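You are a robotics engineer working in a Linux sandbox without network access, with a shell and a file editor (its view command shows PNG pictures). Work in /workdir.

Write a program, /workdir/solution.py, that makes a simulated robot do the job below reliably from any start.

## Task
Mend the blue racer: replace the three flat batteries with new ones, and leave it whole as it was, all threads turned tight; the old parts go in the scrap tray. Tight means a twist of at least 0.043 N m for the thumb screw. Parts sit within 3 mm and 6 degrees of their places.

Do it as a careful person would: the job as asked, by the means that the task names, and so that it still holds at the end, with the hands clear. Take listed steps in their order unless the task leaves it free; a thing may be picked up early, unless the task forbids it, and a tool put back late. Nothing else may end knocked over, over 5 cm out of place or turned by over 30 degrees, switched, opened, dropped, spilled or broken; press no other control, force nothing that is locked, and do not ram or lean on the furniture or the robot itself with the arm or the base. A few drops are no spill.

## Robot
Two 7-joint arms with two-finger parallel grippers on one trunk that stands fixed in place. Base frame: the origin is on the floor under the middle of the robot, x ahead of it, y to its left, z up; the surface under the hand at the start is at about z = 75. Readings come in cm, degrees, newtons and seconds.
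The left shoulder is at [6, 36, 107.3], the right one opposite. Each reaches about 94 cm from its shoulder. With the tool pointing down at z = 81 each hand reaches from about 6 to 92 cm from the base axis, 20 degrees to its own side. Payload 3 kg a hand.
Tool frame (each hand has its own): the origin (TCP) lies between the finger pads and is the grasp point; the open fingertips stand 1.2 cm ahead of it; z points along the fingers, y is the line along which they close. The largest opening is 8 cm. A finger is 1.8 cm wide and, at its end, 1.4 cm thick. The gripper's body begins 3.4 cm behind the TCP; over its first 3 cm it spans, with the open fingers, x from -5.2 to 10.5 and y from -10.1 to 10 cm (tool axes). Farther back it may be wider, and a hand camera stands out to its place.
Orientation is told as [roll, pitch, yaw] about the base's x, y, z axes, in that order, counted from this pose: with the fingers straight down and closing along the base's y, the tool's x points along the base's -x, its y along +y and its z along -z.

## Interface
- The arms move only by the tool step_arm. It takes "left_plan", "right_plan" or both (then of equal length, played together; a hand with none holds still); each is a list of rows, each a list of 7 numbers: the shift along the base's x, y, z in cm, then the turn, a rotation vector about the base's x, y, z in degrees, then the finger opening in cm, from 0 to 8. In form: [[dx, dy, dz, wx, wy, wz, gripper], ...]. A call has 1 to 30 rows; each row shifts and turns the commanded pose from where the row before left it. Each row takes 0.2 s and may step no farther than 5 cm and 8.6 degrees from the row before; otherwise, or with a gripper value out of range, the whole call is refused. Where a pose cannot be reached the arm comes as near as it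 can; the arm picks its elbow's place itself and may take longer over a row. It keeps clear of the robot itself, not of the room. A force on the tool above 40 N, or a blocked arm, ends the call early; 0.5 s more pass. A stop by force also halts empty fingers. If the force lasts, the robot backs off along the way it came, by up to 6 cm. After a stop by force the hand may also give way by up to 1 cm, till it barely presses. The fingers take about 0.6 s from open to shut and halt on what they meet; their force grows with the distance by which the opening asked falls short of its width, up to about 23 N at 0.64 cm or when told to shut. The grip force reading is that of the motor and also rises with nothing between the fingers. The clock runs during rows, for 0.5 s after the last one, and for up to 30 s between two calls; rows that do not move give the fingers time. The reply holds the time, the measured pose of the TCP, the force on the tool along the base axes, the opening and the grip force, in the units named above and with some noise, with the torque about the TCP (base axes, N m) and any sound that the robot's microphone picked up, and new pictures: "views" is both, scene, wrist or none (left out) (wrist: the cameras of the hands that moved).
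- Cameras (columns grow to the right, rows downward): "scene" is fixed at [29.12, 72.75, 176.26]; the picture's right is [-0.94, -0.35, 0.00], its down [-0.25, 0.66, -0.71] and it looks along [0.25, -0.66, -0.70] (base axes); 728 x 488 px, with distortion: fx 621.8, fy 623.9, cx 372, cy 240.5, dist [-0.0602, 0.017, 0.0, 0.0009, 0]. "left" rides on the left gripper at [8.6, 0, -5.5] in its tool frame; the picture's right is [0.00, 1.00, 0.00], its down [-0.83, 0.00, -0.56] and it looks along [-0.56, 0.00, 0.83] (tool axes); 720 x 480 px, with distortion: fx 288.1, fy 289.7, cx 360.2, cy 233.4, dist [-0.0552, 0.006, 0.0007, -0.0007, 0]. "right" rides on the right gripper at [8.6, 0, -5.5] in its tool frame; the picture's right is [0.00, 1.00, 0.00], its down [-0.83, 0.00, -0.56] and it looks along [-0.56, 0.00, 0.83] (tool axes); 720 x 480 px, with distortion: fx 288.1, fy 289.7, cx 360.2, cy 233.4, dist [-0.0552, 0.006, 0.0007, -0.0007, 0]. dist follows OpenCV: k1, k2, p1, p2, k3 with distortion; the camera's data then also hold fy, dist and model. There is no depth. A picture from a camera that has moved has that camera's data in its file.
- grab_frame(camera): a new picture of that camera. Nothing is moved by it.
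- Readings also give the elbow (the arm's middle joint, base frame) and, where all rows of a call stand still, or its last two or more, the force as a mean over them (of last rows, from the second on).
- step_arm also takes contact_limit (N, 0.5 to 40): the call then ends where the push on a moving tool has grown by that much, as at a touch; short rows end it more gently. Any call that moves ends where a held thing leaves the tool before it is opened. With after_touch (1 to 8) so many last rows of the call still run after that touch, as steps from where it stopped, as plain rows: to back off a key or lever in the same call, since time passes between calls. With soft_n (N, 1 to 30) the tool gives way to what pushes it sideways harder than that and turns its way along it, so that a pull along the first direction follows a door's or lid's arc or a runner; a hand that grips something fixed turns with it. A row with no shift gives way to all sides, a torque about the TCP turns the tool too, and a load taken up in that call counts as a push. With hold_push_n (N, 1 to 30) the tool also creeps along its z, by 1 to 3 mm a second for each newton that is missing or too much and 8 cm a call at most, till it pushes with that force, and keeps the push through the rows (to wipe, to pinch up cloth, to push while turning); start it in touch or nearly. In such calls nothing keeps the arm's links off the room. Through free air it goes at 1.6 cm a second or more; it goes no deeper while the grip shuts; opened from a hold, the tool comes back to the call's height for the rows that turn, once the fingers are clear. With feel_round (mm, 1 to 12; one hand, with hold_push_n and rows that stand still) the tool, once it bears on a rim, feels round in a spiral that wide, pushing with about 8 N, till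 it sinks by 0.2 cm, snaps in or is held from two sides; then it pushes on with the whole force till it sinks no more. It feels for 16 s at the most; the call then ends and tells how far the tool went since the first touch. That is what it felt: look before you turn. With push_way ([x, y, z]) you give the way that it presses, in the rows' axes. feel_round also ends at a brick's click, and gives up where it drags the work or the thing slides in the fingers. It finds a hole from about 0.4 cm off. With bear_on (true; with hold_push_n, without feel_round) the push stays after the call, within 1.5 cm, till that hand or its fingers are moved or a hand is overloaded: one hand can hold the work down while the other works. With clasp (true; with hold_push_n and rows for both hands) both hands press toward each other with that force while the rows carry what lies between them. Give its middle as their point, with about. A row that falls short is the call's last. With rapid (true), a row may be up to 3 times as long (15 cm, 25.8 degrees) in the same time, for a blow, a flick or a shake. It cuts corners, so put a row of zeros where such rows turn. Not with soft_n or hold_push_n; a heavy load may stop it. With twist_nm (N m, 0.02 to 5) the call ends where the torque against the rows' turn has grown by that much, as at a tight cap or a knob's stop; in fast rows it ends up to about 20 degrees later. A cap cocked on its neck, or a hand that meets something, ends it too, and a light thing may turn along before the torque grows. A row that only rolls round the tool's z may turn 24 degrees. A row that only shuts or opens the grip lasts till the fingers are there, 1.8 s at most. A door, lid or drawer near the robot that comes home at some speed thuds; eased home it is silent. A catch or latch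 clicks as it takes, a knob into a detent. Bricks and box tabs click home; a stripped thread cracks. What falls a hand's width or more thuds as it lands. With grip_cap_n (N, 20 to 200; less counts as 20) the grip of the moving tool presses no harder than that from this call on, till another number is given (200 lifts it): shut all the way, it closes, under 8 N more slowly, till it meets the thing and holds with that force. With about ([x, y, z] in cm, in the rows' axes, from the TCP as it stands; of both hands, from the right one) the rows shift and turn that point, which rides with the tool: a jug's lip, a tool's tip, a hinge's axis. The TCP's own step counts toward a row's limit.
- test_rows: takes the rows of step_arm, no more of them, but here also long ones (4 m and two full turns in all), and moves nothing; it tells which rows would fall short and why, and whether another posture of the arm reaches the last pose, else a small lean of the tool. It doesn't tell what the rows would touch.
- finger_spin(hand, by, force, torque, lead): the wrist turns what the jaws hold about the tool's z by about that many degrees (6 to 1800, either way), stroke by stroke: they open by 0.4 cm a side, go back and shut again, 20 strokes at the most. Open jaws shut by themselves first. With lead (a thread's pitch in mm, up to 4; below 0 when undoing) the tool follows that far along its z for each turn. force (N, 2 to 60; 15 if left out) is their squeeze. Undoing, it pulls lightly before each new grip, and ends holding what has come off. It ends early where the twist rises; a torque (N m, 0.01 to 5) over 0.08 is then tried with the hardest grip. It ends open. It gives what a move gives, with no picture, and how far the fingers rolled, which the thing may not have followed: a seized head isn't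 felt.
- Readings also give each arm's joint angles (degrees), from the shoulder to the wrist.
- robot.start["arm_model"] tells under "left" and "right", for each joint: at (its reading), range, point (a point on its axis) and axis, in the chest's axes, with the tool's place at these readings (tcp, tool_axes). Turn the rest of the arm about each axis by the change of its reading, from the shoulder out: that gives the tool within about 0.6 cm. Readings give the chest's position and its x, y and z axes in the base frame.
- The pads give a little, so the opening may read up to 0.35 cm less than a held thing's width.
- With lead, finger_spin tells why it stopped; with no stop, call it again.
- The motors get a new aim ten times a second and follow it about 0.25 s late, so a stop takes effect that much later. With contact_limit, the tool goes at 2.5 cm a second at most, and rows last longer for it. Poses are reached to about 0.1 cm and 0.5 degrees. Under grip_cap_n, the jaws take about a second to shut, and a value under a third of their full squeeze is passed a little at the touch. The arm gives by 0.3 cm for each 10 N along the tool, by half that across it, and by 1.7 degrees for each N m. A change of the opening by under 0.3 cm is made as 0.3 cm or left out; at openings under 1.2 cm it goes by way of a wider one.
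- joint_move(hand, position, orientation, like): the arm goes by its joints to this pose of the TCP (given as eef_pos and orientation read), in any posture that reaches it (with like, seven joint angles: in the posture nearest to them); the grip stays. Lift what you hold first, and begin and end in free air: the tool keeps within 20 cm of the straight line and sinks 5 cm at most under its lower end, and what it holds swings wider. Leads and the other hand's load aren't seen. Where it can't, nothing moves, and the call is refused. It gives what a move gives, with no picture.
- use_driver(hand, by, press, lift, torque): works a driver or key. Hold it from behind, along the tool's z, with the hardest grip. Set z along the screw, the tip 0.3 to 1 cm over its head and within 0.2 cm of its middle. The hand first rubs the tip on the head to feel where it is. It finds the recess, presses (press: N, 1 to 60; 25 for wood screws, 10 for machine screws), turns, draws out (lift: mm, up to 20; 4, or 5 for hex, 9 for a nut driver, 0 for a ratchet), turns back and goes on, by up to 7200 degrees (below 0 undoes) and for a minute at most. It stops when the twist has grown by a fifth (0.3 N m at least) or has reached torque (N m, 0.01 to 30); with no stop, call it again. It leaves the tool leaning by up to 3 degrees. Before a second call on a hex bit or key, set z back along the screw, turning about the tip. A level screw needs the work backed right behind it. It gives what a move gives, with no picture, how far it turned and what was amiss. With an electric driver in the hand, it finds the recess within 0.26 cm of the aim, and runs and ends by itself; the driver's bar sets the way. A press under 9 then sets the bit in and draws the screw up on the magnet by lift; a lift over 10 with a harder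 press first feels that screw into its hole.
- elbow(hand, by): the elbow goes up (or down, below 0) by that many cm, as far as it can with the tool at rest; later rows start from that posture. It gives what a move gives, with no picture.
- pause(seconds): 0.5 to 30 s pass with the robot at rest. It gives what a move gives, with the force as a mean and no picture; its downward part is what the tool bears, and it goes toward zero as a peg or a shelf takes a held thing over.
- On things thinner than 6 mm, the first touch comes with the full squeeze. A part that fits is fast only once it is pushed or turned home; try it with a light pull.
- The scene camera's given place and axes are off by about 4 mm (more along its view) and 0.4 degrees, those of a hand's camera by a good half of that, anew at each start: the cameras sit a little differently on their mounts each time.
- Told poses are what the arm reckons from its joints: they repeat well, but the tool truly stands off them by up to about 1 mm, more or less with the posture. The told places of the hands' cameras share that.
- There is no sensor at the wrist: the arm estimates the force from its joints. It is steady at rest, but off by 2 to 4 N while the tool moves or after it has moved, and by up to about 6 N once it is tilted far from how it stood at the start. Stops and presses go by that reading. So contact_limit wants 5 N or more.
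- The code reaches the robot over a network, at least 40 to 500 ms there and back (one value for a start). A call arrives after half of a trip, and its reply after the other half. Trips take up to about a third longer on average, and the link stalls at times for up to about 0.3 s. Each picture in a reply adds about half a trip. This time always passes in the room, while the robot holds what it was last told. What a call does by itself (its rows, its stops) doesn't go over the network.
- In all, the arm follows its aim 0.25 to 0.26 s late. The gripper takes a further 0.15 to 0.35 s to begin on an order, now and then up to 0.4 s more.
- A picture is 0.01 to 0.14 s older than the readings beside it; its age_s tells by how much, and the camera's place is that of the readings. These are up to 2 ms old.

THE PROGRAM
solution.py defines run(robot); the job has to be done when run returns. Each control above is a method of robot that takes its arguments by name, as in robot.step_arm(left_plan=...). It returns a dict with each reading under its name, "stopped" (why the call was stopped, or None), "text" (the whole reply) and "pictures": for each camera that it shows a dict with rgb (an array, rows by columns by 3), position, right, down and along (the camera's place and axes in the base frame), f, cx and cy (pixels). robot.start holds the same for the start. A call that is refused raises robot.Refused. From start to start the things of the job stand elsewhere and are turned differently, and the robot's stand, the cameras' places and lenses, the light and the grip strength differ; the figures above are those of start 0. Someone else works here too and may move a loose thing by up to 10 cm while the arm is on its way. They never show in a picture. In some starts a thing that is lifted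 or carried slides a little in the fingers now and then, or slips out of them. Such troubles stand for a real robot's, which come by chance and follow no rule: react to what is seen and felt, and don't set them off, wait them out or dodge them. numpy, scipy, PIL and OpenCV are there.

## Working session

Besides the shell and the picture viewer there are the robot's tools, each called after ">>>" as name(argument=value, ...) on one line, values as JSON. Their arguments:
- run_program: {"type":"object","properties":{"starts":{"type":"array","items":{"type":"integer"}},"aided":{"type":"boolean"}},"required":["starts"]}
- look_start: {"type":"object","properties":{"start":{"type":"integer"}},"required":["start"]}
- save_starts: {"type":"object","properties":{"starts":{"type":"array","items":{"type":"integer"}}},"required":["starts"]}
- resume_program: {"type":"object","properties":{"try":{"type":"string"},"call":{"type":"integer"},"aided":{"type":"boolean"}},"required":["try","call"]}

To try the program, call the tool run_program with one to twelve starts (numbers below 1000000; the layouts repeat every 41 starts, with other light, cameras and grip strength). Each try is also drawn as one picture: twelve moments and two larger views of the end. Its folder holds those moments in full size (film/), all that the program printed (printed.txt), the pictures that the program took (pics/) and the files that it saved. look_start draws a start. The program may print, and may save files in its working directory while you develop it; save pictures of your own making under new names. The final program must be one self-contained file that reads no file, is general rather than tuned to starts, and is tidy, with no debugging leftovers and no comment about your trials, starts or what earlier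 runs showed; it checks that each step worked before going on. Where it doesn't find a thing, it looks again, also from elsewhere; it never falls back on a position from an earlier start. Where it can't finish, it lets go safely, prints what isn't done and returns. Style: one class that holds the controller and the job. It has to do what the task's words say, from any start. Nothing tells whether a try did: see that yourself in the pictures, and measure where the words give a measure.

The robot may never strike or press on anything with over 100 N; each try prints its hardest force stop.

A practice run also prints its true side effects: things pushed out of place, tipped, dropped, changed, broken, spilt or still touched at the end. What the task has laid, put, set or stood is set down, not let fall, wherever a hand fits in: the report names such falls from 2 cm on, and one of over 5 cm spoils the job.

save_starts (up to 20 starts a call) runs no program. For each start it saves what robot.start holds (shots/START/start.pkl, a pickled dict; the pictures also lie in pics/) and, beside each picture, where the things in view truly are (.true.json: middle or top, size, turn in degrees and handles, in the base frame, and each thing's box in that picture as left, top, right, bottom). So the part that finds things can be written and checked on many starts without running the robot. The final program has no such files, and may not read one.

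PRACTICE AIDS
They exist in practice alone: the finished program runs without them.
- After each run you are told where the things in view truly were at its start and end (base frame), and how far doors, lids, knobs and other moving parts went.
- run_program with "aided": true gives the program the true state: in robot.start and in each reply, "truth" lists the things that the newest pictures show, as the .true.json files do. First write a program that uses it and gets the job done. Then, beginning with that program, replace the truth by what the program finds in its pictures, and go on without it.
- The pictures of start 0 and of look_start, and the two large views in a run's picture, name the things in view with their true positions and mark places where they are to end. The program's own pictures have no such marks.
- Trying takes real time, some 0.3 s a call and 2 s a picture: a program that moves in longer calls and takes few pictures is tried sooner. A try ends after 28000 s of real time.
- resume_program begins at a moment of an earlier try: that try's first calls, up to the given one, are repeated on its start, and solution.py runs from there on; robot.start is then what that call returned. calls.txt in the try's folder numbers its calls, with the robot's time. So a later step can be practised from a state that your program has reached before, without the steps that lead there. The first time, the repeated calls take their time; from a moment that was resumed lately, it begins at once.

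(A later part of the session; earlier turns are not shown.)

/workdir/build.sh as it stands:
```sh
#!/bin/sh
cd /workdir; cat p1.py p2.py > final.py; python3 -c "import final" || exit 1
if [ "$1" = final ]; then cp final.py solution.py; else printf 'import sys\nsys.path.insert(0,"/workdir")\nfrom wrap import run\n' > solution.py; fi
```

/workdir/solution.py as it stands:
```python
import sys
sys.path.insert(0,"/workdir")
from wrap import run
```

```bash
cd /workdir && ./build.sh final && sed -n 1,420p final.py
```

```text
"""Changes the three batteries of the blue racer.

Lengths are in cm, angles in degrees and forces in newtons. A frame is a 4 x 4 pose.
A stance of a hand is [x, y, z, yaw, tilt]. In the hand's frame z points away from the
fingertips, y is the line along which they close, and the camera sits on the -x side.
In the car's frame the origin is the middle of the battery bay, level with the upturned
chassis; x runs from the screw to the switch and y toward the screw's stand.
"""
from collections import namedtuple
from functools import partial
from itertools import chain, product
from types import SimpleNamespace

import cv2
import numpy as np
from scipy.optimize import least_squares
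from scipy.spatial.transform import Rotation

# ---------------------------------------------------------------------------- geometry

UP = np.array([0.0, 0.0, 1.0])


def pose(at=(0, 0, 0), yaw=0, tilt=0):
    """The frame at a point, tilted about its y axis and then turned about the vertical."""
    cy, ct = np.cos(np.radians([yaw, tilt]))
    sy, st = np.sin(np.radians([yaw, tilt]))
    return np.array([[cy * ct, -sy, cy * st, at[0]], [sy * ct, cy, sy * st, at[1]],
                     [-st, 0, ct, at[2]], [0, 0, 0, 1]])


def frame_of(stance):
    return pose(stance[:3], *stance[3:])


def stance_of(frame):
    angles = np.arctan2([-frame[0, 1], -frame[2, 0]], [frame[1, 1], frame[2, 2]])
    return np.r_[frame[:3, 3], np.degrees(angles)]


def place(frame, points):
    return np.asarray(points, float) @ frame[:3, :3].T + frame[:3, 3]


def within(frame, other):
    """The other frame as it is seen from the first."""
    return np.linalg.inv(frame) @ other


def nudge(frame, change, axes):
    """Shifts a frame, and turns it about its own origin, along the given axes."""
    moved = frame.copy()
    moved[:3, 3] += axes @ change[:3]
    moved[:3, :3] = cv2.Rodrigues(axes @ np.radians(change[3:6]))[0] @ frame[:3, :3]
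    return moved


def grid(xs, ys, zs):
    return np.array(list(product(xs, ys, zs)), float)


def slab(half_x, half_y, low, high, radius=0, at=(0, 0)):
    """The corners of an upright block with rounded edges."""
    arc = np.radians(np.arange(0, 91, 15))
    corner = np.c_[half_x - radius * (1 - np.cos(arc)), half_y - radius * (1 - np.sin(arc))]
    points = [[*(p * [sx, sy] + at), z] for p in corner
              for sx, sy, z in product((1, -1), (1, -1), (low, high))]
    return np.unique(np.round(points, 4), axis=0)


def disc(radius, low, high, at=(0, 0)):
    return slab(radius, radius, low, high, radius, at)


def rod(radius, start, end):
    """A cylinder along x."""
    return disc(radius, start, end)[:, ::-1]


def ring(*radii):
    """Level shifts in eight directions, for each of the radii."""
    return [radius * np.array([np.cos(way), np.sin(way), 0]) for radius in radii
            for way in np.radians([0, 180, 90, 270, 45, 225, 135, 315])]


def distance(frame, other):
    return np.linalg.norm(frame[:3, 3] - other[:3, 3])


def intrusion(obstacles, points, margin):
    """How deep the deepest of the points is in one of the blocks."""
    frames, halves = obstacles
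    local = frames[..., :3] @ points.T + frames[..., 3:]
    inside = (halves + margin - abs(local[:, :2])).min(1)
    return max(np.minimum(inside, -local[:, 2]).max(), 0)


def headroom(obstacles, points, margin):
    """How far the points have to rise to be above all of the blocks."""
    frames, halves = obstacles
    local = frames[..., :3] @ points.T + frames[..., 3:]
    return -local[:, 2][(abs(local[:, :2]) < halves + margin).all(1)].min()


# ------------------------------------------------------------------------------ vision

# Colours, as weights on the logarithms of red, green and blue, and the step of an edge.
WARM, ORANGE, RED, PINK, LIGHT = np.float32(
    [[.5, .5, -1], [1, 0, -1], [1, -1, 0], [1, -2, 1], [.33, .34, .33]])
CONTRAST = 0.2
RIM_POINTS = 72


def mounted(view, mount):
    """Corrects the told place of a view's camera by a shift and a turn in its own axes."""
    view.at = view.told_at + mount[:3] @ view.told_axes
    view.axes = cv2.Rodrigues(np.radians(mount[3:6]))[0] @ view.told_axes
    return view


def project(view, points):
    ray = (np.asarray(points, float) - view.at) @ view.axes.T
    depth = np.maximum(ray[..., 2], 1e-3)
    x, y = np.clip(ray[..., 0] / depth, -2, 2), np.clip(ray[..., 1] / depth, -2, 2)
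    k1, k2, p1, p2, k3 = view.distortion
    r = x * x + y * y
    gain = 1 + r * (k1 + r * (k2 + r * k3))
    return view.centre + view.focal * np.stack(
        [x * gain + 2 * p1 * x * y + p2 * (r + 2 * x * x),
         y * gain + 2 * p2 * x * y + p1 * (r + 2 * y * y)], -1)


def hide(view, points):
    """Marks the part of a view that a convex shape covers."""
    hull = cv2.convexHull(project(view, points).round().astype(np.int32))
    cv2.fillConvexPoly(view.clear, hull, 0)
    cv2.polylines(view.clear, [hull], True, 0, 6)


def without(view, points):
    """A copy of a view in which a convex shape hides what lies behind it."""
    masked = SimpleNamespace(**{**vars(view), "clear": view.clear.copy()})
    hide(masked, points)
    return masked


def sample(image, pixels):
    table = pixels.astype(np.float32).reshape(-1, pixels.shape[-2], 2)
    return cv2.remap(image, table, None, cv2.INTER_LINEAR).reshape(pixels.shape[:-1])


def tones(view, colours, pixels):
    """How much of each of the colours a view shows at the pixels."""
    for colour in np.atleast_2d(colours):
        if tuple(colour) not in view.shades:
            view.shades[tuple(colour)] = view.log @ colour
    return np.array([sample(view.shades[tuple(colour)], pixels)
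                     for colour in np.atleast_2d(colours)])


def rim(flat, count):
    """Evenly spread points round the convex hull of flat points, as weights on those
    points, with the outward normal at each."""
    order = cv2.convexHull(flat.astype(np.float32), returnPoints=False)[:, 0]
    sides = flat[np.roll(order, -1)] - flat[order]
    lengths = np.linalg.norm(sides, axis=1)
    ends = np.cumsum(lengths)
    run = (np.arange(count) + .5) / count * ends[-1]
    side = np.searchsorted(ends, run)
    back = (ends[side] - run) / lengths[side]
    weights = np.zeros((count, len(flat)))
    weights[np.arange(count), order[side]] = back
    weights[np.arange(count), np.roll(order, -1)[side]] = 1 - back
    return weights, sides[side, ::-1] * [1, -1] / lengths[side, None]


def outline(view, frame, shape, axes):
    """The pixels in clear sight on a convex shape's outline, their outward normals, and
    how they move with the shape."""
    points = place(frame, shape)
    ray = (points - view.at) @ view.axes.T
    if ray[:, 2].min() < 1:
        return None
    weights, normals = rim(ray[:, :2] / ray[:, 2:], RIM_POINTS)
    points = weights @ points
    pixels = project(view, points)
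    seen = sample(view.clear, pixels) > 0
    if seen.sum() < 12:
        return None
    ways = [*axes.T, *(np.cross(np.radians(axis), points - frame[:3, 3]) for axis in axes.T)]
    motion = np.stack([project(view, points + .01 * way) - pixels for way in ways], -1) * 100
    return pixels[seen], normals[seen], motion[seen]


def fit(views, parts, frame, slack, span=0, axes=None):
    """Moves a model until its outlines lie on the edges in the views.

    Each part is a convex shape with the colour, or the choice of colours, in which it stands
    out. The slack is the doubt in each shift and turn; the span is how far to try level
    shifts first. Returns the frame, the share of the outlines in sight that was found (its
    match), and how many whole outlines that is worth (its support).
    """
    if axes is None:
        axes = pose(yaw=stance_of(frame)[3])[:3, :3]

    def outlines(at):
        traced = [(outline(view, at, shape, axes), partial(tones, view, colours))
                  for view in views for shape, colours in parts]
        return [(*line, tone) for line, tone in traced if line]

    if span:
        steps = np.linspace(-span, span, 2 * int(min(span / .07, 15)) + 1)
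        shifts = grid(steps, steps if slack[1] > .05 else [0], [0])
        score = -1e-3 * np.linalg.norm(shifts, axis=1)
        for pixels, normals, motion, tone in outlines(frame):
            moved = pixels + np.einsum("nij,sj->sni", motion[..., :3], shifts)
            rise = (tone(moved - 2.5 * normals) - tone(moved + 2.5 * normals)).max(0)
            score += np.tanh(rise / (2 * CONTRAST)).sum(1)
        frame = nudge(frame, np.r_[shifts[score.argmax()], 0, 0, 0], axes)
    # The seventh unknown is by how many pixels the outlines look swollen.
    change, stiffness = np.zeros(7), np.r_[np.maximum(slack, 1e-4), .7] ** -2
    for reach in (7, 5, 4, 3, 3, 3):
        lines = outlines(nudge(frame, change, axes))
        if not lines:
            return SimpleNamespace(frame=frame, match=0.0, support=0.0)
        across = np.arange(-reach - 1.5, reach + 1.6, .25)
        offsets, slopes, gaps, weights = across[6:-6], [], [], []
        for pixels, normals, motion, tone in lines:
            cut = tone(pixels[:, None] + normals[:, None] * (across + change[6])[:, None])
            rise = (cut[..., :-12] - cut[..., 12:]).max(0)
            best = (rise * np.exp(-.5 * (offsets / reach) ** 2)).argmax(1)
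            top = rise[np.arange(len(best)), best]
            peak = (rise - .6 * top[:, None]).clip(0) * (abs(offsets - offsets[best, None]) < 2.1)
            gaps.append(peak @ offsets / (peak.sum(1) + 1e-9))
            weights.append((top / CONTRAST - .3).clip(0, 1))
            slopes.append(np.c_[np.einsum("ni,nij->nj", normals, motion), np.ones(len(best))])
        slopes, gaps, weights = map(np.concatenate, (slopes, gaps, weights))
        step = np.zeros(7)
        for _ in range(4):
            trust = slopes.T * weights / (1 + ((gaps - slopes @ step) * 4 / reach) ** 2) ** 2 / 4
            step = np.linalg.solve(trust @ slopes + np.diag(stiffness),
                                   trust @ gaps - stiffness * change)
        change += step
    hits = (weights > .3) & (abs(gaps - slopes @ step) < 1.3)
    return SimpleNamespace(frame=nudge(frame, change, axes), match=hits.mean(),
                           support=(hits - .35).sum() / RIM_POINTS / .65)


def band(views, frame, colour):
    """How much more of a colour a battery shows at its plus end than along its barrel."""
    points, steps = place(frame, grid(np.linspace(-2, 2, 13), (-.3, 0, .3), [.2])), []
    for view in views:
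        pixels = project(view, points)
        if sample(view.clear, pixels)[15:].all():
            values = tones(view, colour, pixels)[0]
            steps.append(np.median(values[-6:]) - np.median(values[15:27]))
    return np.median(steps) if steps else 0


def sweep(views, parts, tilt, middle, half, heights, yaws, cell, count):
    """The likeliest frames of a model that lies at one of the heights, anywhere within
    half of the middle, judged on the views as laid flat on a map of square cells."""
    shapes = [place(pose(tilt=tilt), shape) for shape, _ in parts]
    size, pad = int(half / cell), int(np.abs(np.concatenate(shapes)).max() * 1.5 / cell) + 1
    steps = np.arange(-size, size + 1) * cell
    ground = np.stack(np.meshgrid(middle[0] + steps, middle[1] + steps, 0, indexing="ij"), -1)
    ways = np.radians(np.arange(8) * 22.5)
    ways = np.round(2.5 * np.c_[np.cos(ways), np.sin(ways)]).astype(int)
    width, found = len(steps), []
    for height in heights:
        fields = []
        for shape, (_, colours) in zip(shapes, parts):
            field, seen = np.zeros((16, width, width), np.float32), 0
            for view in views:
                pixels = project(view, ground[:, :, 0] + UP * (height + shape[:, 2].mean()))
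                flat = np.array([cv2.blur(tone, (2, 2)) for tone in tones(view, colours, pixels)])
                clear = cv2.erode(sample(view.clear, pixels), np.ones((7, 7)), borderValue=0)
                for layer, way in enumerate(ways):
                    rise = np.roll(flat, way, (1, 2)) - np.roll(flat, -way, (1, 2))
                    rise = clear * np.tanh(rise / (2 * CONTRAST))
                    field[layer] += rise.max(0)
                    field[layer + 8] -= rise.min(0)
                seen = seen + clear
            field /= np.maximum(seen, min(2, len(views)))
            fields.append(np.pad(field, [(0,), (pad,), (pad,)]))
        scores = np.zeros((len(yaws), width, width), np.float32)
        for score, yaw in zip(scores, yaws):
            for shape, field in zip(shapes, fields):
                flat = place(pose(yaw=yaw), shape)[:, :2]
                weights, normals = rim(flat, 32)
                layers = np.round(np.arctan2(normals[:, 1], normals[:, 0]) * 8 / np.pi)
                for (i, j), layer in zip((weights @ flat / cell).round().astype(int) + pad, layers):
                    score += field[int(layer)][i:i + width, j:j + width]
        best = scores.max(0)
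        peaks = np.argwhere(best == cv2.dilate(best, np.ones((9, 9))))
        for i, j in peaks[np.argsort(-best[tuple(peaks.T)])[:count]]:
            at = ground[i, j, 0] + UP * height
            found.append((best[i, j], pose(at, yaws[scores[:, i, j].argmax()], tilt)))
    frames = []
    for _, frame in sorted(found, key=lambda entry: -entry[0]):
        if all(distance(frame, other) > 9 * cell for other in frames):
            frames.append(frame)
    return frames[:count]


# ----------------------------------------------------------------- the jig and the parts

TABLE_HEIGHT = 75.0

# Heights and places in the car's frame.
TABLE, BOARD, WHEEL_TOP = -8.1, -6.7, 1.2
LOW_SUPPORTS, HIGH_SUPPORTS = (TABLE, -7.4, BOARD, -6.1, -5.4), (-.8, 0, .6, 1.2)
THREAD, STAND = (-5.9, 0), (-10.5, 11.25)
STAND_TOP = -5.5
SLOTS, CONTACT_TOP = (0, -2.5, 2.5), .26
LEDGE, LANE = 4.1, 10.5
CLIPS = [pose((x, 8.92, -5.4), -90) for x in (-16.7, -20.5, -24.3)]
COVER_SEAT, COVER_TOP = pose((0, 0, .5)), 1.08
SCREW_TIGHT, SCREW_LOOSE, SCREW_STOOD = .965, 1.385, -4.825
HALF_HEAD = .425

# The marks by which the car and its board are known.
BODY = (slab(12.5, 5.6, -3, 0, 2.5), -ORANGE)
MAT = (slab(5.85, 3.6, -6.55, -6.55, 0, (-20.75, 8.9)), -ORANGE)
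SWITCH = (slab(.22, .3, 0, .33, 0, (9.92, 0)), RED)
SEATED_HEAD = (disc(.77, SCREW_TIGHT - HALF_HEAD, SCREW_TIGHT + HALF_HEAD, THREAD), WARM)
STAND_HOLE = (disc(.25, STAND_TOP, STAND_TOP, STAND), -LIGHT)
TAB_HOLE = (disc(.25, .3, .3, THREAD), -LIGHT)
THREAD_HOLE = (disc(.21, 0, 0, THREAD), -LIGHT)

# Blocks that a hand has to stay above: x, y, half sizes, top.
LEAFLET = [(-22, -25, 22, 12.5 - 1.5 * k, top) for k, top in enumerate((-4, 0, 4, 20))]
JIG = [(0, 0, 99, 99, TABLE), (0, 2.8, 26.9, 12.4, BOARD), *LEAFLET,
       (0, 0, 12.5, 4, 0), (0, 0, 12, 4.9, 0), (0, 0, 11.2, 5.6, 0),
       (*STAND, 1.5, 1.5, STAND_TOP), (-20.5, 8.9, 5.3, 2.2, -5.4),
       (-6.8, 0, .9, 6.9, -3.8), (11.15, 0, .9, 6.9, -3.8),
       (-13.8, 0, 1.2, 2, -.9), (13.8, 0, 1.2, 2, -.9),
       *[(7.3 * i, 4.8 * j, 2.5, .95, WHEEL_TOP) for i in (1, -1) for j in (1, -1)],
       *[(2.9 * i, 6.2 * j, 1, .75, -1.3) for i in (1, -1) for j in (1, -1)]]

# A grip holds a width, with the thing's middle so far up the pads (the bite) and aside on
# them, under a tilt of the hand up to a limit. The hand may be turned on the thing, set off
# along it, and skew to it, which the pads put right as they shut.
Grip = namedtuple("Grip", "width bite tilt cost turn along skew aside", defaults=(0, 0, 0, 0, 0))
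FULL_GRIP, RIM_GRIP = Grip(4.95, .4, 40, 0, 90, .08), Grip(4.8, -.37, 8, 12, 90)
END_GRIPS = [FULL_GRIP, Grip(4.95, .05, 40, 6, 90, .08), RIM_GRIP]
BARREL_GRIPS = [
    Grip(1.4, bite, 44, 14 - 20 * bite + 2 * abs(along) + .3 * abs(skew), along=along, skew=skew)
    for bite, along, skew in product((.5, .2), (0, 1.6, -1.6), (0, 25, -25))]

# A loose thing has its origin in its middle. Its looks are the models under which it may
# show, its lies the tilts at which it may come to rest, and its rests (x, y, yaw, tilt)
# free places on the board.
HEAD, SHANK = disc(.77, -HALF_HEAD, HALF_HEAD), disc(.17, -1.54, -.8)
SCREW = dict(
    name="the thumb screw", rolls=False, lies=(58, 90, 180), leans=(0,), wobble=(5, 8),
    cell=.13, turns=range(0, 360, 20),
    looks=[[(HEAD, WARM), (SHANK, -WARM)]],
    grips=[Grip(1.47, .5, 0, aside=.35), Grip(1.47, .15, 56, 8),
           *[Grip(1.47, bite, tilt, 20 - 20 * bite + .3 * abs(skew), skew=skew)
             for bite, tilt in ((.5, 0), (.15, 40)) for skew in range(-80, 91, 10) if skew]],
    rests=[(x, y, yaw, tilt) for x, y in ((1.5, 12.2), (7.5, 12.2), (-21.5, -3), (21.5, -3))
           for yaw, tilt in product(range(0, 360, 90), (58, 90, 112))])
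LID, TAB = slab(4.95, 2.95, -.5, .58, .4), slab(.95, .8, -.5, -.2, .2, THREAD)
COVER = dict(
    name="the cover", rolls=False, lies=(0,), leans=(0, 15, -15), wobble=(5, 8),
    cell=.25, turns=range(0, 360, 8),
    looks=[[(LID, colours), (TAB, colours)] for colours in (-ORANGE, [-ORANGE, LIGHT])],
    grips=[Grip(5.85, .33, 40, 3 * abs(along), along=along) for along in (0, 2, -2, 3.7, -3.7)],
    rests=[(-20.7, -3, 0, 0), (21.2, -3.4, 0, 0), (21.2, -3.4, 180, 0)])
# The ways in which the cover may lie on the car, or lean on either end of it.
PROPPED = [pose((x, y, z), yaw, tilt) @ pose(yaw=90, tilt=roll) @ pose(yaw=-90)
           for yaw in (0, 16, -16) for x, y, z, tilt, roll in chain(
               product(range(-9, 10, 3), [0], [.7], [0], [0]),
               [(x * end, y, z, pitch * end, 9 * y) for end in (1, -1) for y in (0, 3, -3)
                for x, z, pitch in ((16, -2.8, 36), (17, -3, 29))])]
BARREL, PLUS_END = rod(.7, -2.38, 2.38), rod(.7, 1.18, 2.38)
CELL = dict(
    rolls=True, lies=(0,), leans=(0, 20, -20, 42, -42), wobble=(0, 8),
    cell=.15, turns=range(0, 180, 10), grips=END_GRIPS + BARREL_GRIPS,
    rests=[(x, y, yaw, 0) for x, y in ((-21.5, -3), (21.5, -3), (5, 11.5))
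           for yaw in range(0, 360, 45)])
FLAT_CELL = dict(CELL, name="a flat battery", band=LIGHT,
                 looks=[[(BARREL, colour)] for colour in (LIGHT, -ORANGE, -PINK)])
NEW_CELL = dict(CELL, name="a new battery", band=RED,
                looks=[[(BARREL, ORANGE), (PLUS_END, RED)]])
TRAY = dict(
    name="the scrap tray", rolls=False, lies=(0,), leans=(0,), wobble=(0, 0),
    cell=.3, turns=range(0, 180, 8),
    looks=[[(np.r_[slab(5.25, 4.25, 1.5, 1.5, .8), slab(5.1, 4.1, -1.5, -1.5, .8)], PINK)]])
TRAY_WALLS = [(0, 4.1, 5.1, .3, 1.5), (0, -4.1, 5.1, .3, 1.5),
              (5.1, 0, .3, 4.1, 1.5), (-5.1, 0, .3, 4.1, 1.5)]
TRAY_LANES = [pose((0, y, z), yaw) for y, z, yaw in chain(
    product((-2.6, -.87, .87, 2.6), (-.4, .2, .8), (0, 180)),
    product([0], (0, .6, 1.2), range(45, 360, 90)))]


def block_round(points):
    low, high = points.min(0), points.max(0)
    return *(low + high)[:2] / 2, *(high - low)[:2] / 2, high[2]


def plus_mark(slot, side):
    return slab(.56, .56, -.8, -.8, 0, (slot, 1.04 * side)), RED


def upright(hole, height):
    return [pose((*hole, height), yaw) for yaw in range(0, 360, 15)]


def hull_of(thing):
    return np.concatenate([shape for shape, _ in thing.looks[0]])


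def bulk_of(thing):
    """Points all over a thing."""
    return np.concatenate([hull_of(thing) * [scale, scale, 1] for scale in np.linspace(0, 1, 4)])


def screw_lie(views, point):
```

```bash
cd /workdir && sed -n 420,860p final.py
```

```text
def screw_lie(views, point):
    """The frame of the screw whose head shows at a point. Upright, it hides its shank."""
    def likeness(head):
        shank = max(fit(views, [(SHANK, colour)], head.frame, [.08] * 3 + [0] * 3).match
                    for colour in (-WARM, LIGHT))
        return head.match + (.2 if head.frame[2, 2] > .9 else shank / 2)

    return max((fit(views, [(HEAD, WARM)], pose(point, yaw, tilt), [.3, .3, .3, 1, 2, 6])
                for yaw, tilt in [(0, 0), (0, 180), *product(range(0, 360, 15), (58, 90))]),
               key=likeness).frame


def height_at_rest(thing, tilt):
    return -place(pose(tilt=tilt), thing.looks[0][0][0])[:, 2].min()


# --------------------------------------------------------------------------- the robot

SIDE = {"left": 1, "right": -1}
OTHER = {"left": "right", "right": "left"}
FINGERTIP = 1.2
SQUEEZE = 22
PALM = np.r_[grid((-1.7, 1.7), np.linspace(-10, 10, 15), [3.4]),
             grid((-3.2, 3.2), np.linspace(-10, 10, 15), [6]),
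             grid((2.8, 4), (-1.6, 0, 1.6), [3.4]),
             grid([5.25], (-1.6, 0, 1.6), np.linspace(3.4, 16, 12)),
             grid([3.5], (-9, -6.5, -4, 4, 6.5, 9), (7.5, 9)),
             grid((-10.7, -8.8, -7), (-1.9, 0, 1.9), [4.4])]
FINGER = np.r_[grid((-.9, -.3, .3, .9), np.linspace(0, 1.45, 4), [-FINGERTIP]),
               grid((-.9, .9), (0, 1.5), (-.2, .8)), grid((-1, 1), (.5, 2.4), [2.1]),
               grid((-1.1, 1.1), (.9, 2.3, 3.3), [3.5])]
# Costs of a grip, and scores of a sighting.
EASY, AWKWARD, HOPELESS = 25, 40, 110
DOUBTFUL, SURE = .15, .55


def fingers(opening):
    finger = FINGER + [0, opening / 2, 0]
    return [finger, finger * [1, -1, 1]]


def wrist_roll(hand, stance):
    """About how far the last joint stands from the middle of its range."""
    bearing = np.degrees(np.arctan2(36 - SIDE[hand] * stance[1], stance[0] - 6))
    return bearing + SIDE[hand] * stance[3] + 45


def wound(hand, stance, roll=0):
    """The same stance, with the yaw that brings the last joint nearest to the roll."""
    turns = np.round((roll - wrist_roll(hand, stance)) / 360)
    return stance + np.array([0, 0, 0, 360 * turns * SIDE[hand], 0])


def reach_left(hand, frame):
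    """How much farther the arm could stretch at this frame of its hand."""
    wrist = frame[:3, 3] + 20.7 * frame[:3, 2] - [6, 36 * SIDE[hand], 107.3]
    along = wrist @ frame[:3, 2]
    return 71.9 - np.hypot(np.linalg.norm(wrist - along * frame[:3, 2]) - 8.8, along)


def in_reach(hand, stance):
    """The stance, drawn toward the shoulder as far as it is beyond the arm's reach."""
    inward = np.array([6, 36 * SIDE[hand], stance[2]]) - stance[:3]
    short = max(1 - reach_left(hand, frame_of(stance)), 0)
    return shifted(stance, 1.1 * short * inward / np.linalg.norm(inward))


def shifted(stance, shift):
    return stance + np.r_[shift, 0, 0]


def raised(stance, height):
    return shifted(stance, height * UP)


def ranked(thing, goals, obstacles):
    """The goals with their costs for crowding and for height, the best first."""
    shape = bulk_of(thing)
    costs = np.array([60 * intrusion(obstacles, place(goal, shape), .2) + 8 * goal[2, 3]
                      for goal in goals])
    return [(costs[k] - costs.min(), goals[k]) for k in costs.argsort()]


def tilts(most):
    steps = (0, 2, -2, *range(4, 60, 4), *range(-4, -60, -4))
    return [tilt for tilt in steps if abs(tilt) <= most]


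class BatteryChange:
    """The controller and the job. A step that goes wrong raises RuntimeError and is begun
    anew; what cannot be found or done at all raises LookupError."""

    def __init__(self, robot):
        self.robot = robot
        self.reading = robot.start
        self.hand = None
        self.opening = {hand: 8.0 for hand in SIDE}
        self.mount = {hand: np.zeros(6) for hand in SIDE}
        self.offset = {hand: np.zeros(3) for hand in SIDE}
        self.first_views = []
        self.car = self.screw = self.cover = self.tray = self.held = None
        self.things, self.flat, self.new = [], [], []
        self.head_height, self.tight_height = SCREW_TIGHT + HALF_HEAD, None
        self.plus = {}
        self.misses = []

    # ------------------------------------------------------------------------- moving

    def tool(self, hand=None):
        hand = hand or self.hand
        frame = pose(self.reading[hand + "_eef_pos"] + self.offset[hand])
        turn = Rotation.from_euler("xyz", self.reading[hand + "_orientation"], degrees=True)
        frame[:3, :3] = turn.as_matrix()
        return frame

    def stance(self, hand=None):
        hand = hand or self.hand
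        return wound(hand, stance_of(self.tool(hand)), self.reading[hand + "_joint angles"][6] + 45)

    def width(self):
        return self.reading[self.hand + "_width"]

    def move(self, change=(0, 0, 0, 0, 0), opening=None, step=3.0, hand=None, wait=1, **options):
        """Sets the fingers, then changes the stance. Tells whether the move was stopped."""
        hand, change = hand or self.hand, np.array(change, float)
        change[3:] *= abs(change[3:]) > .45
        start, spin = self.stance(hand), not change[[0, 1, 2, 4]].any()
        count = int(np.ceil(max(np.linalg.norm(change[:3]) / step,
                                np.hypot(*change[3:]) / (24 if spin else 7.5)) - 1e-9))
        frames = [frame_of(start + change * (k + 1) / count) for k in range(count)]
        askew = abs(self.tool(hand)[2, 1]) > np.radians(.45) and not spin
        frames.insert(0, self.tool(hand) if askew else frame_of(start))
        rows = [[*(after[:3, 3].round(2) - before[:3, 3].round(2)),
                 *Rotation.from_matrix(after[:3, :3] @ before[:3, :3].T).as_rotvec(degrees=True)]
                for before, after in zip(frames, frames[1:])] + [[0] * 6] * wait
        if opening not in (None, self.opening[hand]):
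            self.opening[hand] = opening
            rows.insert(0, [0] * 6)
        if self.opening[hand] == 0:
            options["grip_cap_n"] = SQUEEZE
        for batch in np.array_split(np.c_[rows, [self.opening[hand]] * len(rows)],
                                    (len(rows) + 29) // 30):
            self.reading = self.robot.step_arm(**{hand + "_plan": batch.tolist()}, **options)
            if self.reading["stopped"]:
                break
        if self.held and (self.width() < self.held.width - .5
                          or "left the tool" in (self.reading["stopped"] or "")):
            lost, self.held = self.held, None
            lost.frame, lost.seen = self.tool() @ lost.grasp, False
            raise RuntimeError(f"{lost.name} left the fingers")
        return bool(self.reading["stopped"])

    def lift(self, height, step=2.0, **options):
        return self.move([0, 0, height, 0, 0], step=step, **options)

    def go(self, aim, hand=None, **options):
        """Goes straight to a stance, where nothing should be in the way."""
        if self.move(aim - self.stance(hand), hand=hand, **options):
            raise RuntimeError("the hand met something on its way")

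    def settle(self, aim, aside=.035, tries=4):
        for _ in range(tries):
            error = aim - self.stance()
            if (abs(error) < [aside, aside, .035, .6, .6]).all():
                return
            self.move(error * (1 if abs(error[:3]).max() > .15 else .75), contact_limit=8)
        if (abs(aim - self.stance()) > [.3, .3, .3, 3, 3]).any():
            raise RuntimeError("the hand does not get to its place")

    def touch(self, depth, force=5, hand=None):
        """Goes down until the hand or what it holds bears on something."""
        return self.lift(-depth, step=.1, hand=hand, contact_limit=force)

    def route(self, start, aim):
        """The stops on the way to a stance. A tilted hand draws back for a wide turn."""
        middle = (start + aim) / 2
        if abs(aim[3] - start[3]) > 45 and reach_left(self.hand, frame_of(middle)) < 0:
            return [in_reach(self.hand, middle), aim]
        return [aim]

    def travel(self, aim, opening=None):
        """Goes to above a stance, on a level that clears the car."""
        if self.held:
            return self.carry(aim)
        here, points = self.stance(), np.concatenate([PALM, *fingers(0)])
        level = self.car[2, 3] + 4.3 - min(place(pose(tilt=tilt), points)[:, 2].min()
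                                           for tilt in np.linspace(here[4], aim[4], 5))
        if here[2] < level - .2:
            self.lift(level - here[2], 3)
        for stop in self.route(self.stance(), raised(aim, max(level - aim[2], 0))):
            self.go(stop, opening=opening)

    def crossing(self, start, aim):
        """The bend in a load's way to or from the bay, if it needs one. A battery crosses
        the car's side in the middle and the cover its end, away from the nooks of the jig."""
        inner, outer = sorted((start, aim), key=lambda end: distance(frame_of(end), self.car))
        near, far = (within(self.car, frame_of(end))[:2, 3] for end in (inner, outer))
        if (abs(near) > [5, 5.6]).any():
            return None
        if self.held.rolls and far[1] > 5.6:
            return np.r_[place(self.car, (near[0], LANE, TABLE)), inner[3:]]
        if self.held is self.cover and abs(far[0]) > 15:
            return np.r_[place(self.car, (far[0], 0, TABLE)), inner[3:]]
        return None

    def carry(self, aim):
        """Takes a load to above a stance, slowly and no higher than it has to."""
        thing, here, obstacles = self.held, self.stance(), self.obstacles(self.held)
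        points = np.concatenate([PALM, *fingers(thing.width), place(thing.grasp, bulk_of(thing))])
        bend = self.crossing(here, aim)
        legs = [(here, aim)] if bend is None else [(here, bend), (bend, aim)]
        for stop in chain(*(self.route(*leg) for leg in legs)):
            path = np.linspace(self.stance(), stop, 40) * [1, 1, 0, 1, 1]
            level = max(stop[2], *(headroom(obstacles, place(frame_of(stance), points), .8) + .7
                                   for stance in path))
            rise = level - self.stance()[2]
            if rise > .2:
                self.lift(rise, 1.5)
            elif rise < -.2:
                self.descend(raised(self.stance(), rise))
            self.go(raised(stop, level - stop[2]), step=2.5)

    def descend(self, aim):
        self.go(aim, step=.5, contact_limit=9)

    def is_twisted(self, hand, limit):
        return abs(self.reading[hand + "_joint angles"][2]) > limit

    def park(self, hand):
        """Takes a hand up and aside, where its arm can return to a plain posture."""
        here = self.stance(hand)
        self.lift(max(TABLE_HEIGHT + 22 - here[2], 0), hand=hand)
        self.move(np.array([48, 47 * SIDE[hand], TABLE_HEIGHT + 33, 0, 0]) - self.stance(hand),
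                  step=4, hand=hand)
        if self.is_twisted(hand, 20):
            try:
                self.reading = self.robot.joint_move(
                    hand=hand, position=list(self.reading[hand + "_eef_pos"]),
                    orientation=[0, 0, 0], like=[-15, -20, 0, 130, 0, 70, -15])
            except self.robot.Refused as refusal:
                print(refusal)

    def use(self, hand):
        """Makes this the hand at work, with the other one out of its way."""
        if hand != self.hand:
            self.park(OTHER[hand])
            self.hand = hand
        if self.is_twisted(hand, 60):
            self.park(hand)

    # ------------------------------------------------------------------------- seeing

    def look(self, hand=None, picture=None):
        """A view from a hand's camera, without the parts that the hand itself covers."""
        hand = hand or self.hand
        picture = picture or self.robot.grab_frame(camera=hand)["pictures"][hand]
        log = cv2.GaussianBlur(np.log(picture["rgb"].astype(np.float32) + 8), (0, 0), .7)
        view = mounted(SimpleNamespace(
            log=log, shades={}, clear=np.zeros(log.shape[:2], np.uint8),
            distortion=picture["dist"], told_at=picture["position"] + self.offset[hand],
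            told_axes=np.array([picture["right"], picture["down"], picture["along"]]),
            focal=np.array([picture["f"], picture["fy"]]),
            centre=np.array([picture["cx"], picture["cy"]])), self.mount[hand])
        view.clear[6:-38, 6:-6] = 1
        for finger in fingers(self.reading[hand + "_width"]):
            pad = finger[finger[:, 2] < 1]
            hide(view, place(self.tool(hand), np.r_[pad, pad * [1, 1, 0] + .8 * UP]))
            hide(view, place(self.tool(hand), finger[finger[:, 2] > 0]))
        if self.held:
            self.see_grasp(view)
            hide(view, place(self.tool() @ self.held.grasp, hull_of(self.held)))
        return view

    def look_round(self, point, height, yaws, back=0):
        """Views from above a point, with the hand turned to each yaw toward its inside."""
        views = []
        for yaw in yaws:
            turned = pose(point, yaw * SIDE[self.hand])
            aim = wound(self.hand, stance_of(turned @ pose((-back, 0, height))))
            self.travel(in_reach(self.hand, aim))
            views.append(self.look())
        return views

    def see_grasp(self, view):
        """Follows how the held thing lies between the fingers: as they have shut on it,
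        and then as it sinks under its weight."""
        thing, tool = self.held, self.tool()
        looks = thing.looks if thing.rolls else [thing.looks[0][:1]]
        slack = [.03, .02, .3, .3, 1, .3] if thing.lifted else [.15, .02, .07, .3, 1, .3]
        found = max((fit([view], parts, pose(-sunk * UP) @ tool @ thing.grasp, slack, 0,
                         pose(yaw=self.stance()[3])[:3, :3])
                     for parts, sunk in product(looks, (0, .2, .4) if thing.lifted else [0])),
                    key=lambda each: each.match)
        if found.match > .55:
            thing.grasp = within(tool, found.frame)
        thing.lifted = True

    def see_car(self, views, marks):
        """Brings the car's frame up to date from marks near the work."""
        found = fit(views, marks, self.car, [.3, .3, 0, 0, 0, 0], .4)
        if found.match < .45:
            return False
        self.car = found.frame
        return True

    def beside_car(self, views, height):
        """The views, less what the car hides of things at a height."""
        if height > self.car[2, 3] - 3:
            return views
        return [without(view, place(self.car, BODY[0])) for view in views]

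    def see(self, thing, views, span):
        """Looks for a thing near where it is thought to be."""
        turn = 0 if thing is self.screw else 4 * span
        rise = .3 if thing is self.tray else .03
        views = self.beside_car(views, thing.frame[2, 3])
        found = max((fit(views, parts if thing.rolls else parts[:1], thing.frame,
                         [.6, .6, rise, 0, 0, turn], span) for parts in thing.looks),
                    key=lambda each: each.match)
        if found.match < .5 or not self.has_room(thing, found.frame):
            return False
        thing.frame = found.frame
        return True

    def has_room(self, thing, frame):
        """Tells whether a thing could lie there, beside the others and on the jig."""
        x, y, z = within(self.car, frame)[:3, 3]
        floor = -1 if abs(x) < 11.5 and abs(y) < 5 and z > -4 else TABLE
        if abs(x) < 26.9 and abs(y - 2.8) < 12.4:
            floor = max(floor, BOARD)
        cells = [cell for cell in self.flat + self.new if cell.seen and cell is not thing]
        return z > floor + .2 and (thing in (self.cover, self.tray) or not any(
            (abs(within(cell.frame, frame)[:3, 3]) < [2.7, 1, 1]).all() for cell in cells))

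    def sightings(self, thing, views, middle, half):
        """The frames at which the outline of a thing shows about the middle."""
        areas = [(middle, half, LOW_SUPPORTS)]
        if thing is self.tray:
            areas = [(middle, half, [TABLE]), (middle, half, [BOARD])]
        elif abs(middle - self.car[:3, 3])[:2].max() < half + 8:
            areas.append((self.car[:3, 3], 13, HIGH_SUPPORTS))
        for (centre, size, supports), parts, tilt in product(areas, thing.looks, thing.lies):
            heights = self.car[2, 3] + height_at_rest(thing, tilt) + np.array(supports)
            masked = self.beside_car(views, heights[0])
            frames = sweep(masked, parts[:1], tilt, centre, size, heights, thing.turns,
                           thing.cell, 30)
            for frame in [frame for frame in frames if self.has_room(thing, frame)][:10]:
                found = max((fit(masked, parts[:1], frame @ pose(tilt=lean),
                                 [.5, .5, .5, *thing.wobble, 8], 3 * thing.cell)
                             for lean in thing.leans), key=lambda each: each.support)
                if found.support > .3 and self.has_room(thing, found.frame):
                    yield masked, parts, found.frame
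        propped = [frame for frame in self.on_car(PROPPED)
                   if abs(frame[:2, 3] - middle[:2]).max() < half]
        if thing is self.cover and propped:
            parts, slack = thing.looks[-1], [1, 1, .6, 10, 6, 8]
            frames = [fit(views, parts[:1], frame, slack, 2.5).frame for frame in propped]
            yield views, parts, max((fit(views, parts[:1], frame, slack, .5) for frame in frames),
                                    key=lambda each: each.support).frame

    def rate(self, thing, views, parts, frame):
        """How sure it is that the thing lies at a frame, and that this is no part of the
        place which has looked like it from the start."""
        def supports(some):
            return sorted(fit([view], parts[:1], frame, [.05] * 3 + [0] * 3).support
                          for view in some)

        score = np.mean(supports(views)[-3:])
        if thing.rolls:
            score += .4 * np.clip(band(views, frame, thing.band) / .4, -1, 1) - .3
        elif len(parts) > 1:
            score += .3 * fit(views, parts[1:], frame, [.1, .1, .1, 0, 0, 0]).match - .1
        homes = [other.home for other in self.things if other.name == thing.name]
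        if thing is not self.tray and all(distance(home, frame) > 2 for home in homes):
            before = self.beside_car(self.first_views, frame[2, 3])
            score -= max(np.mean(supports(before)[-2:]) - .2, 0)
        if score < .7:
            score -= .08 * sum(np.hypot(*(miss[:2] - frame[:2, 3])) < 3 for miss in self.misses)
        return score

    def recognise(self, thing, views, middle, half):
        """The likeliest frame of a thing anywhere about the middle, with its score."""
        best = SimpleNamespace(score=0, frame=None)
        for masked, parts, frame in self.sightings(thing, views, middle, half):
            for turned in (frame, frame @ pose(yaw=180)):
                score = self.rate(thing, masked, parts, turned)
                if score > best.score:
                    best = SimpleNamespace(score=score, frame=turned)
        if thing is self.screw and best.score:
            masked = self.beside_car(views, best.frame[2, 3])
            best.frame = screw_lie(masked, best.frame[:3, 3])
            best.score = self.rate(thing, masked, thing.looks[0], best.frame)
            gap = headroom(self.obstacles(thing), best.frame[None, :3, 3], 0) + HALF_HEAD
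            if best.frame[2, 2] < -.9 and abs(gap) < .55:
                best.frame[2, 3] += gap
        return best

    def look_over(self, thing, spot, half):
        """Looks for a thing from all sides of a spot, given in the car's frame."""
        point = place(self.car, [*np.clip(spot, (-45, -5), (45, 16)), 0])
        if not self.held:
            self.use("left" if point[1] > 0 else "right")
            self.move(opening=8)
        views = self.look_round(point, 10, (60, -20, -100, -180))
        return self.recognise(thing, views, place(self.car, [*spot, 0]), half)

    def search(self, thing):
        """Looks where the thing was last, and then all over the table."""
        last, best = within(self.car, thing.frame)[:2, 3], SimpleNamespace(score=0)
        spots = sorted(product((-44, -22, 0, 22, 44), (-5, 16)),
                       key=lambda spot: np.hypot(*(spot - last)))
        for spot in [last, *spots]:
            found = self.look_over(thing, spot, 19)
            if found.score > DOUBTFUL:
                there = within(self.car, found.frame)[:2, 3]
                if found.score < SURE or np.hypot(*(there - spot)) > 9:
                    found = self.look_over(thing, there, 7)
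            best = max(best, found, key=lambda each: each.score)
            if best.score > SURE:
                break
        if best.score < DOUBTFUL:
            raise LookupError(f"{thing.name} is nowhere to be seen")
        thing.settled = distance(best.frame, thing.frame) < .7
        thing.frame, thing.seen = best.frame, True

    def find_car(self, views):
        """Finds the car roughly: two looks from different places have to agree."""
        guess, height = None, TABLE_HEIGHT - TABLE
        for y in (0, 0, 20, -20, 0, 0):
            frame = sweep(views, [BODY, MAT], 0, (65, 0), 50, [height], range(0, 360, 3), .4, 1)[0]
            self.car = fit(views, [BODY, MAT], frame, [1, 1, .3, 0, 0, 2], 3).frame
            if guess is not None and distance(guess, self.car) < 3:
                return views
            point = (min(self.car[0, 3] - 6, 65), self.car[1, 3] - 4 + y, height)
            guess = self.car
            if not self.held:
                self.use("left" if point[1] > 0 else "right")
            views = self.look_round(point, 20, (35, -45), back=4)
        raise LookupError("the racer is nowhere to be seen")

    def calibrate(self):
```

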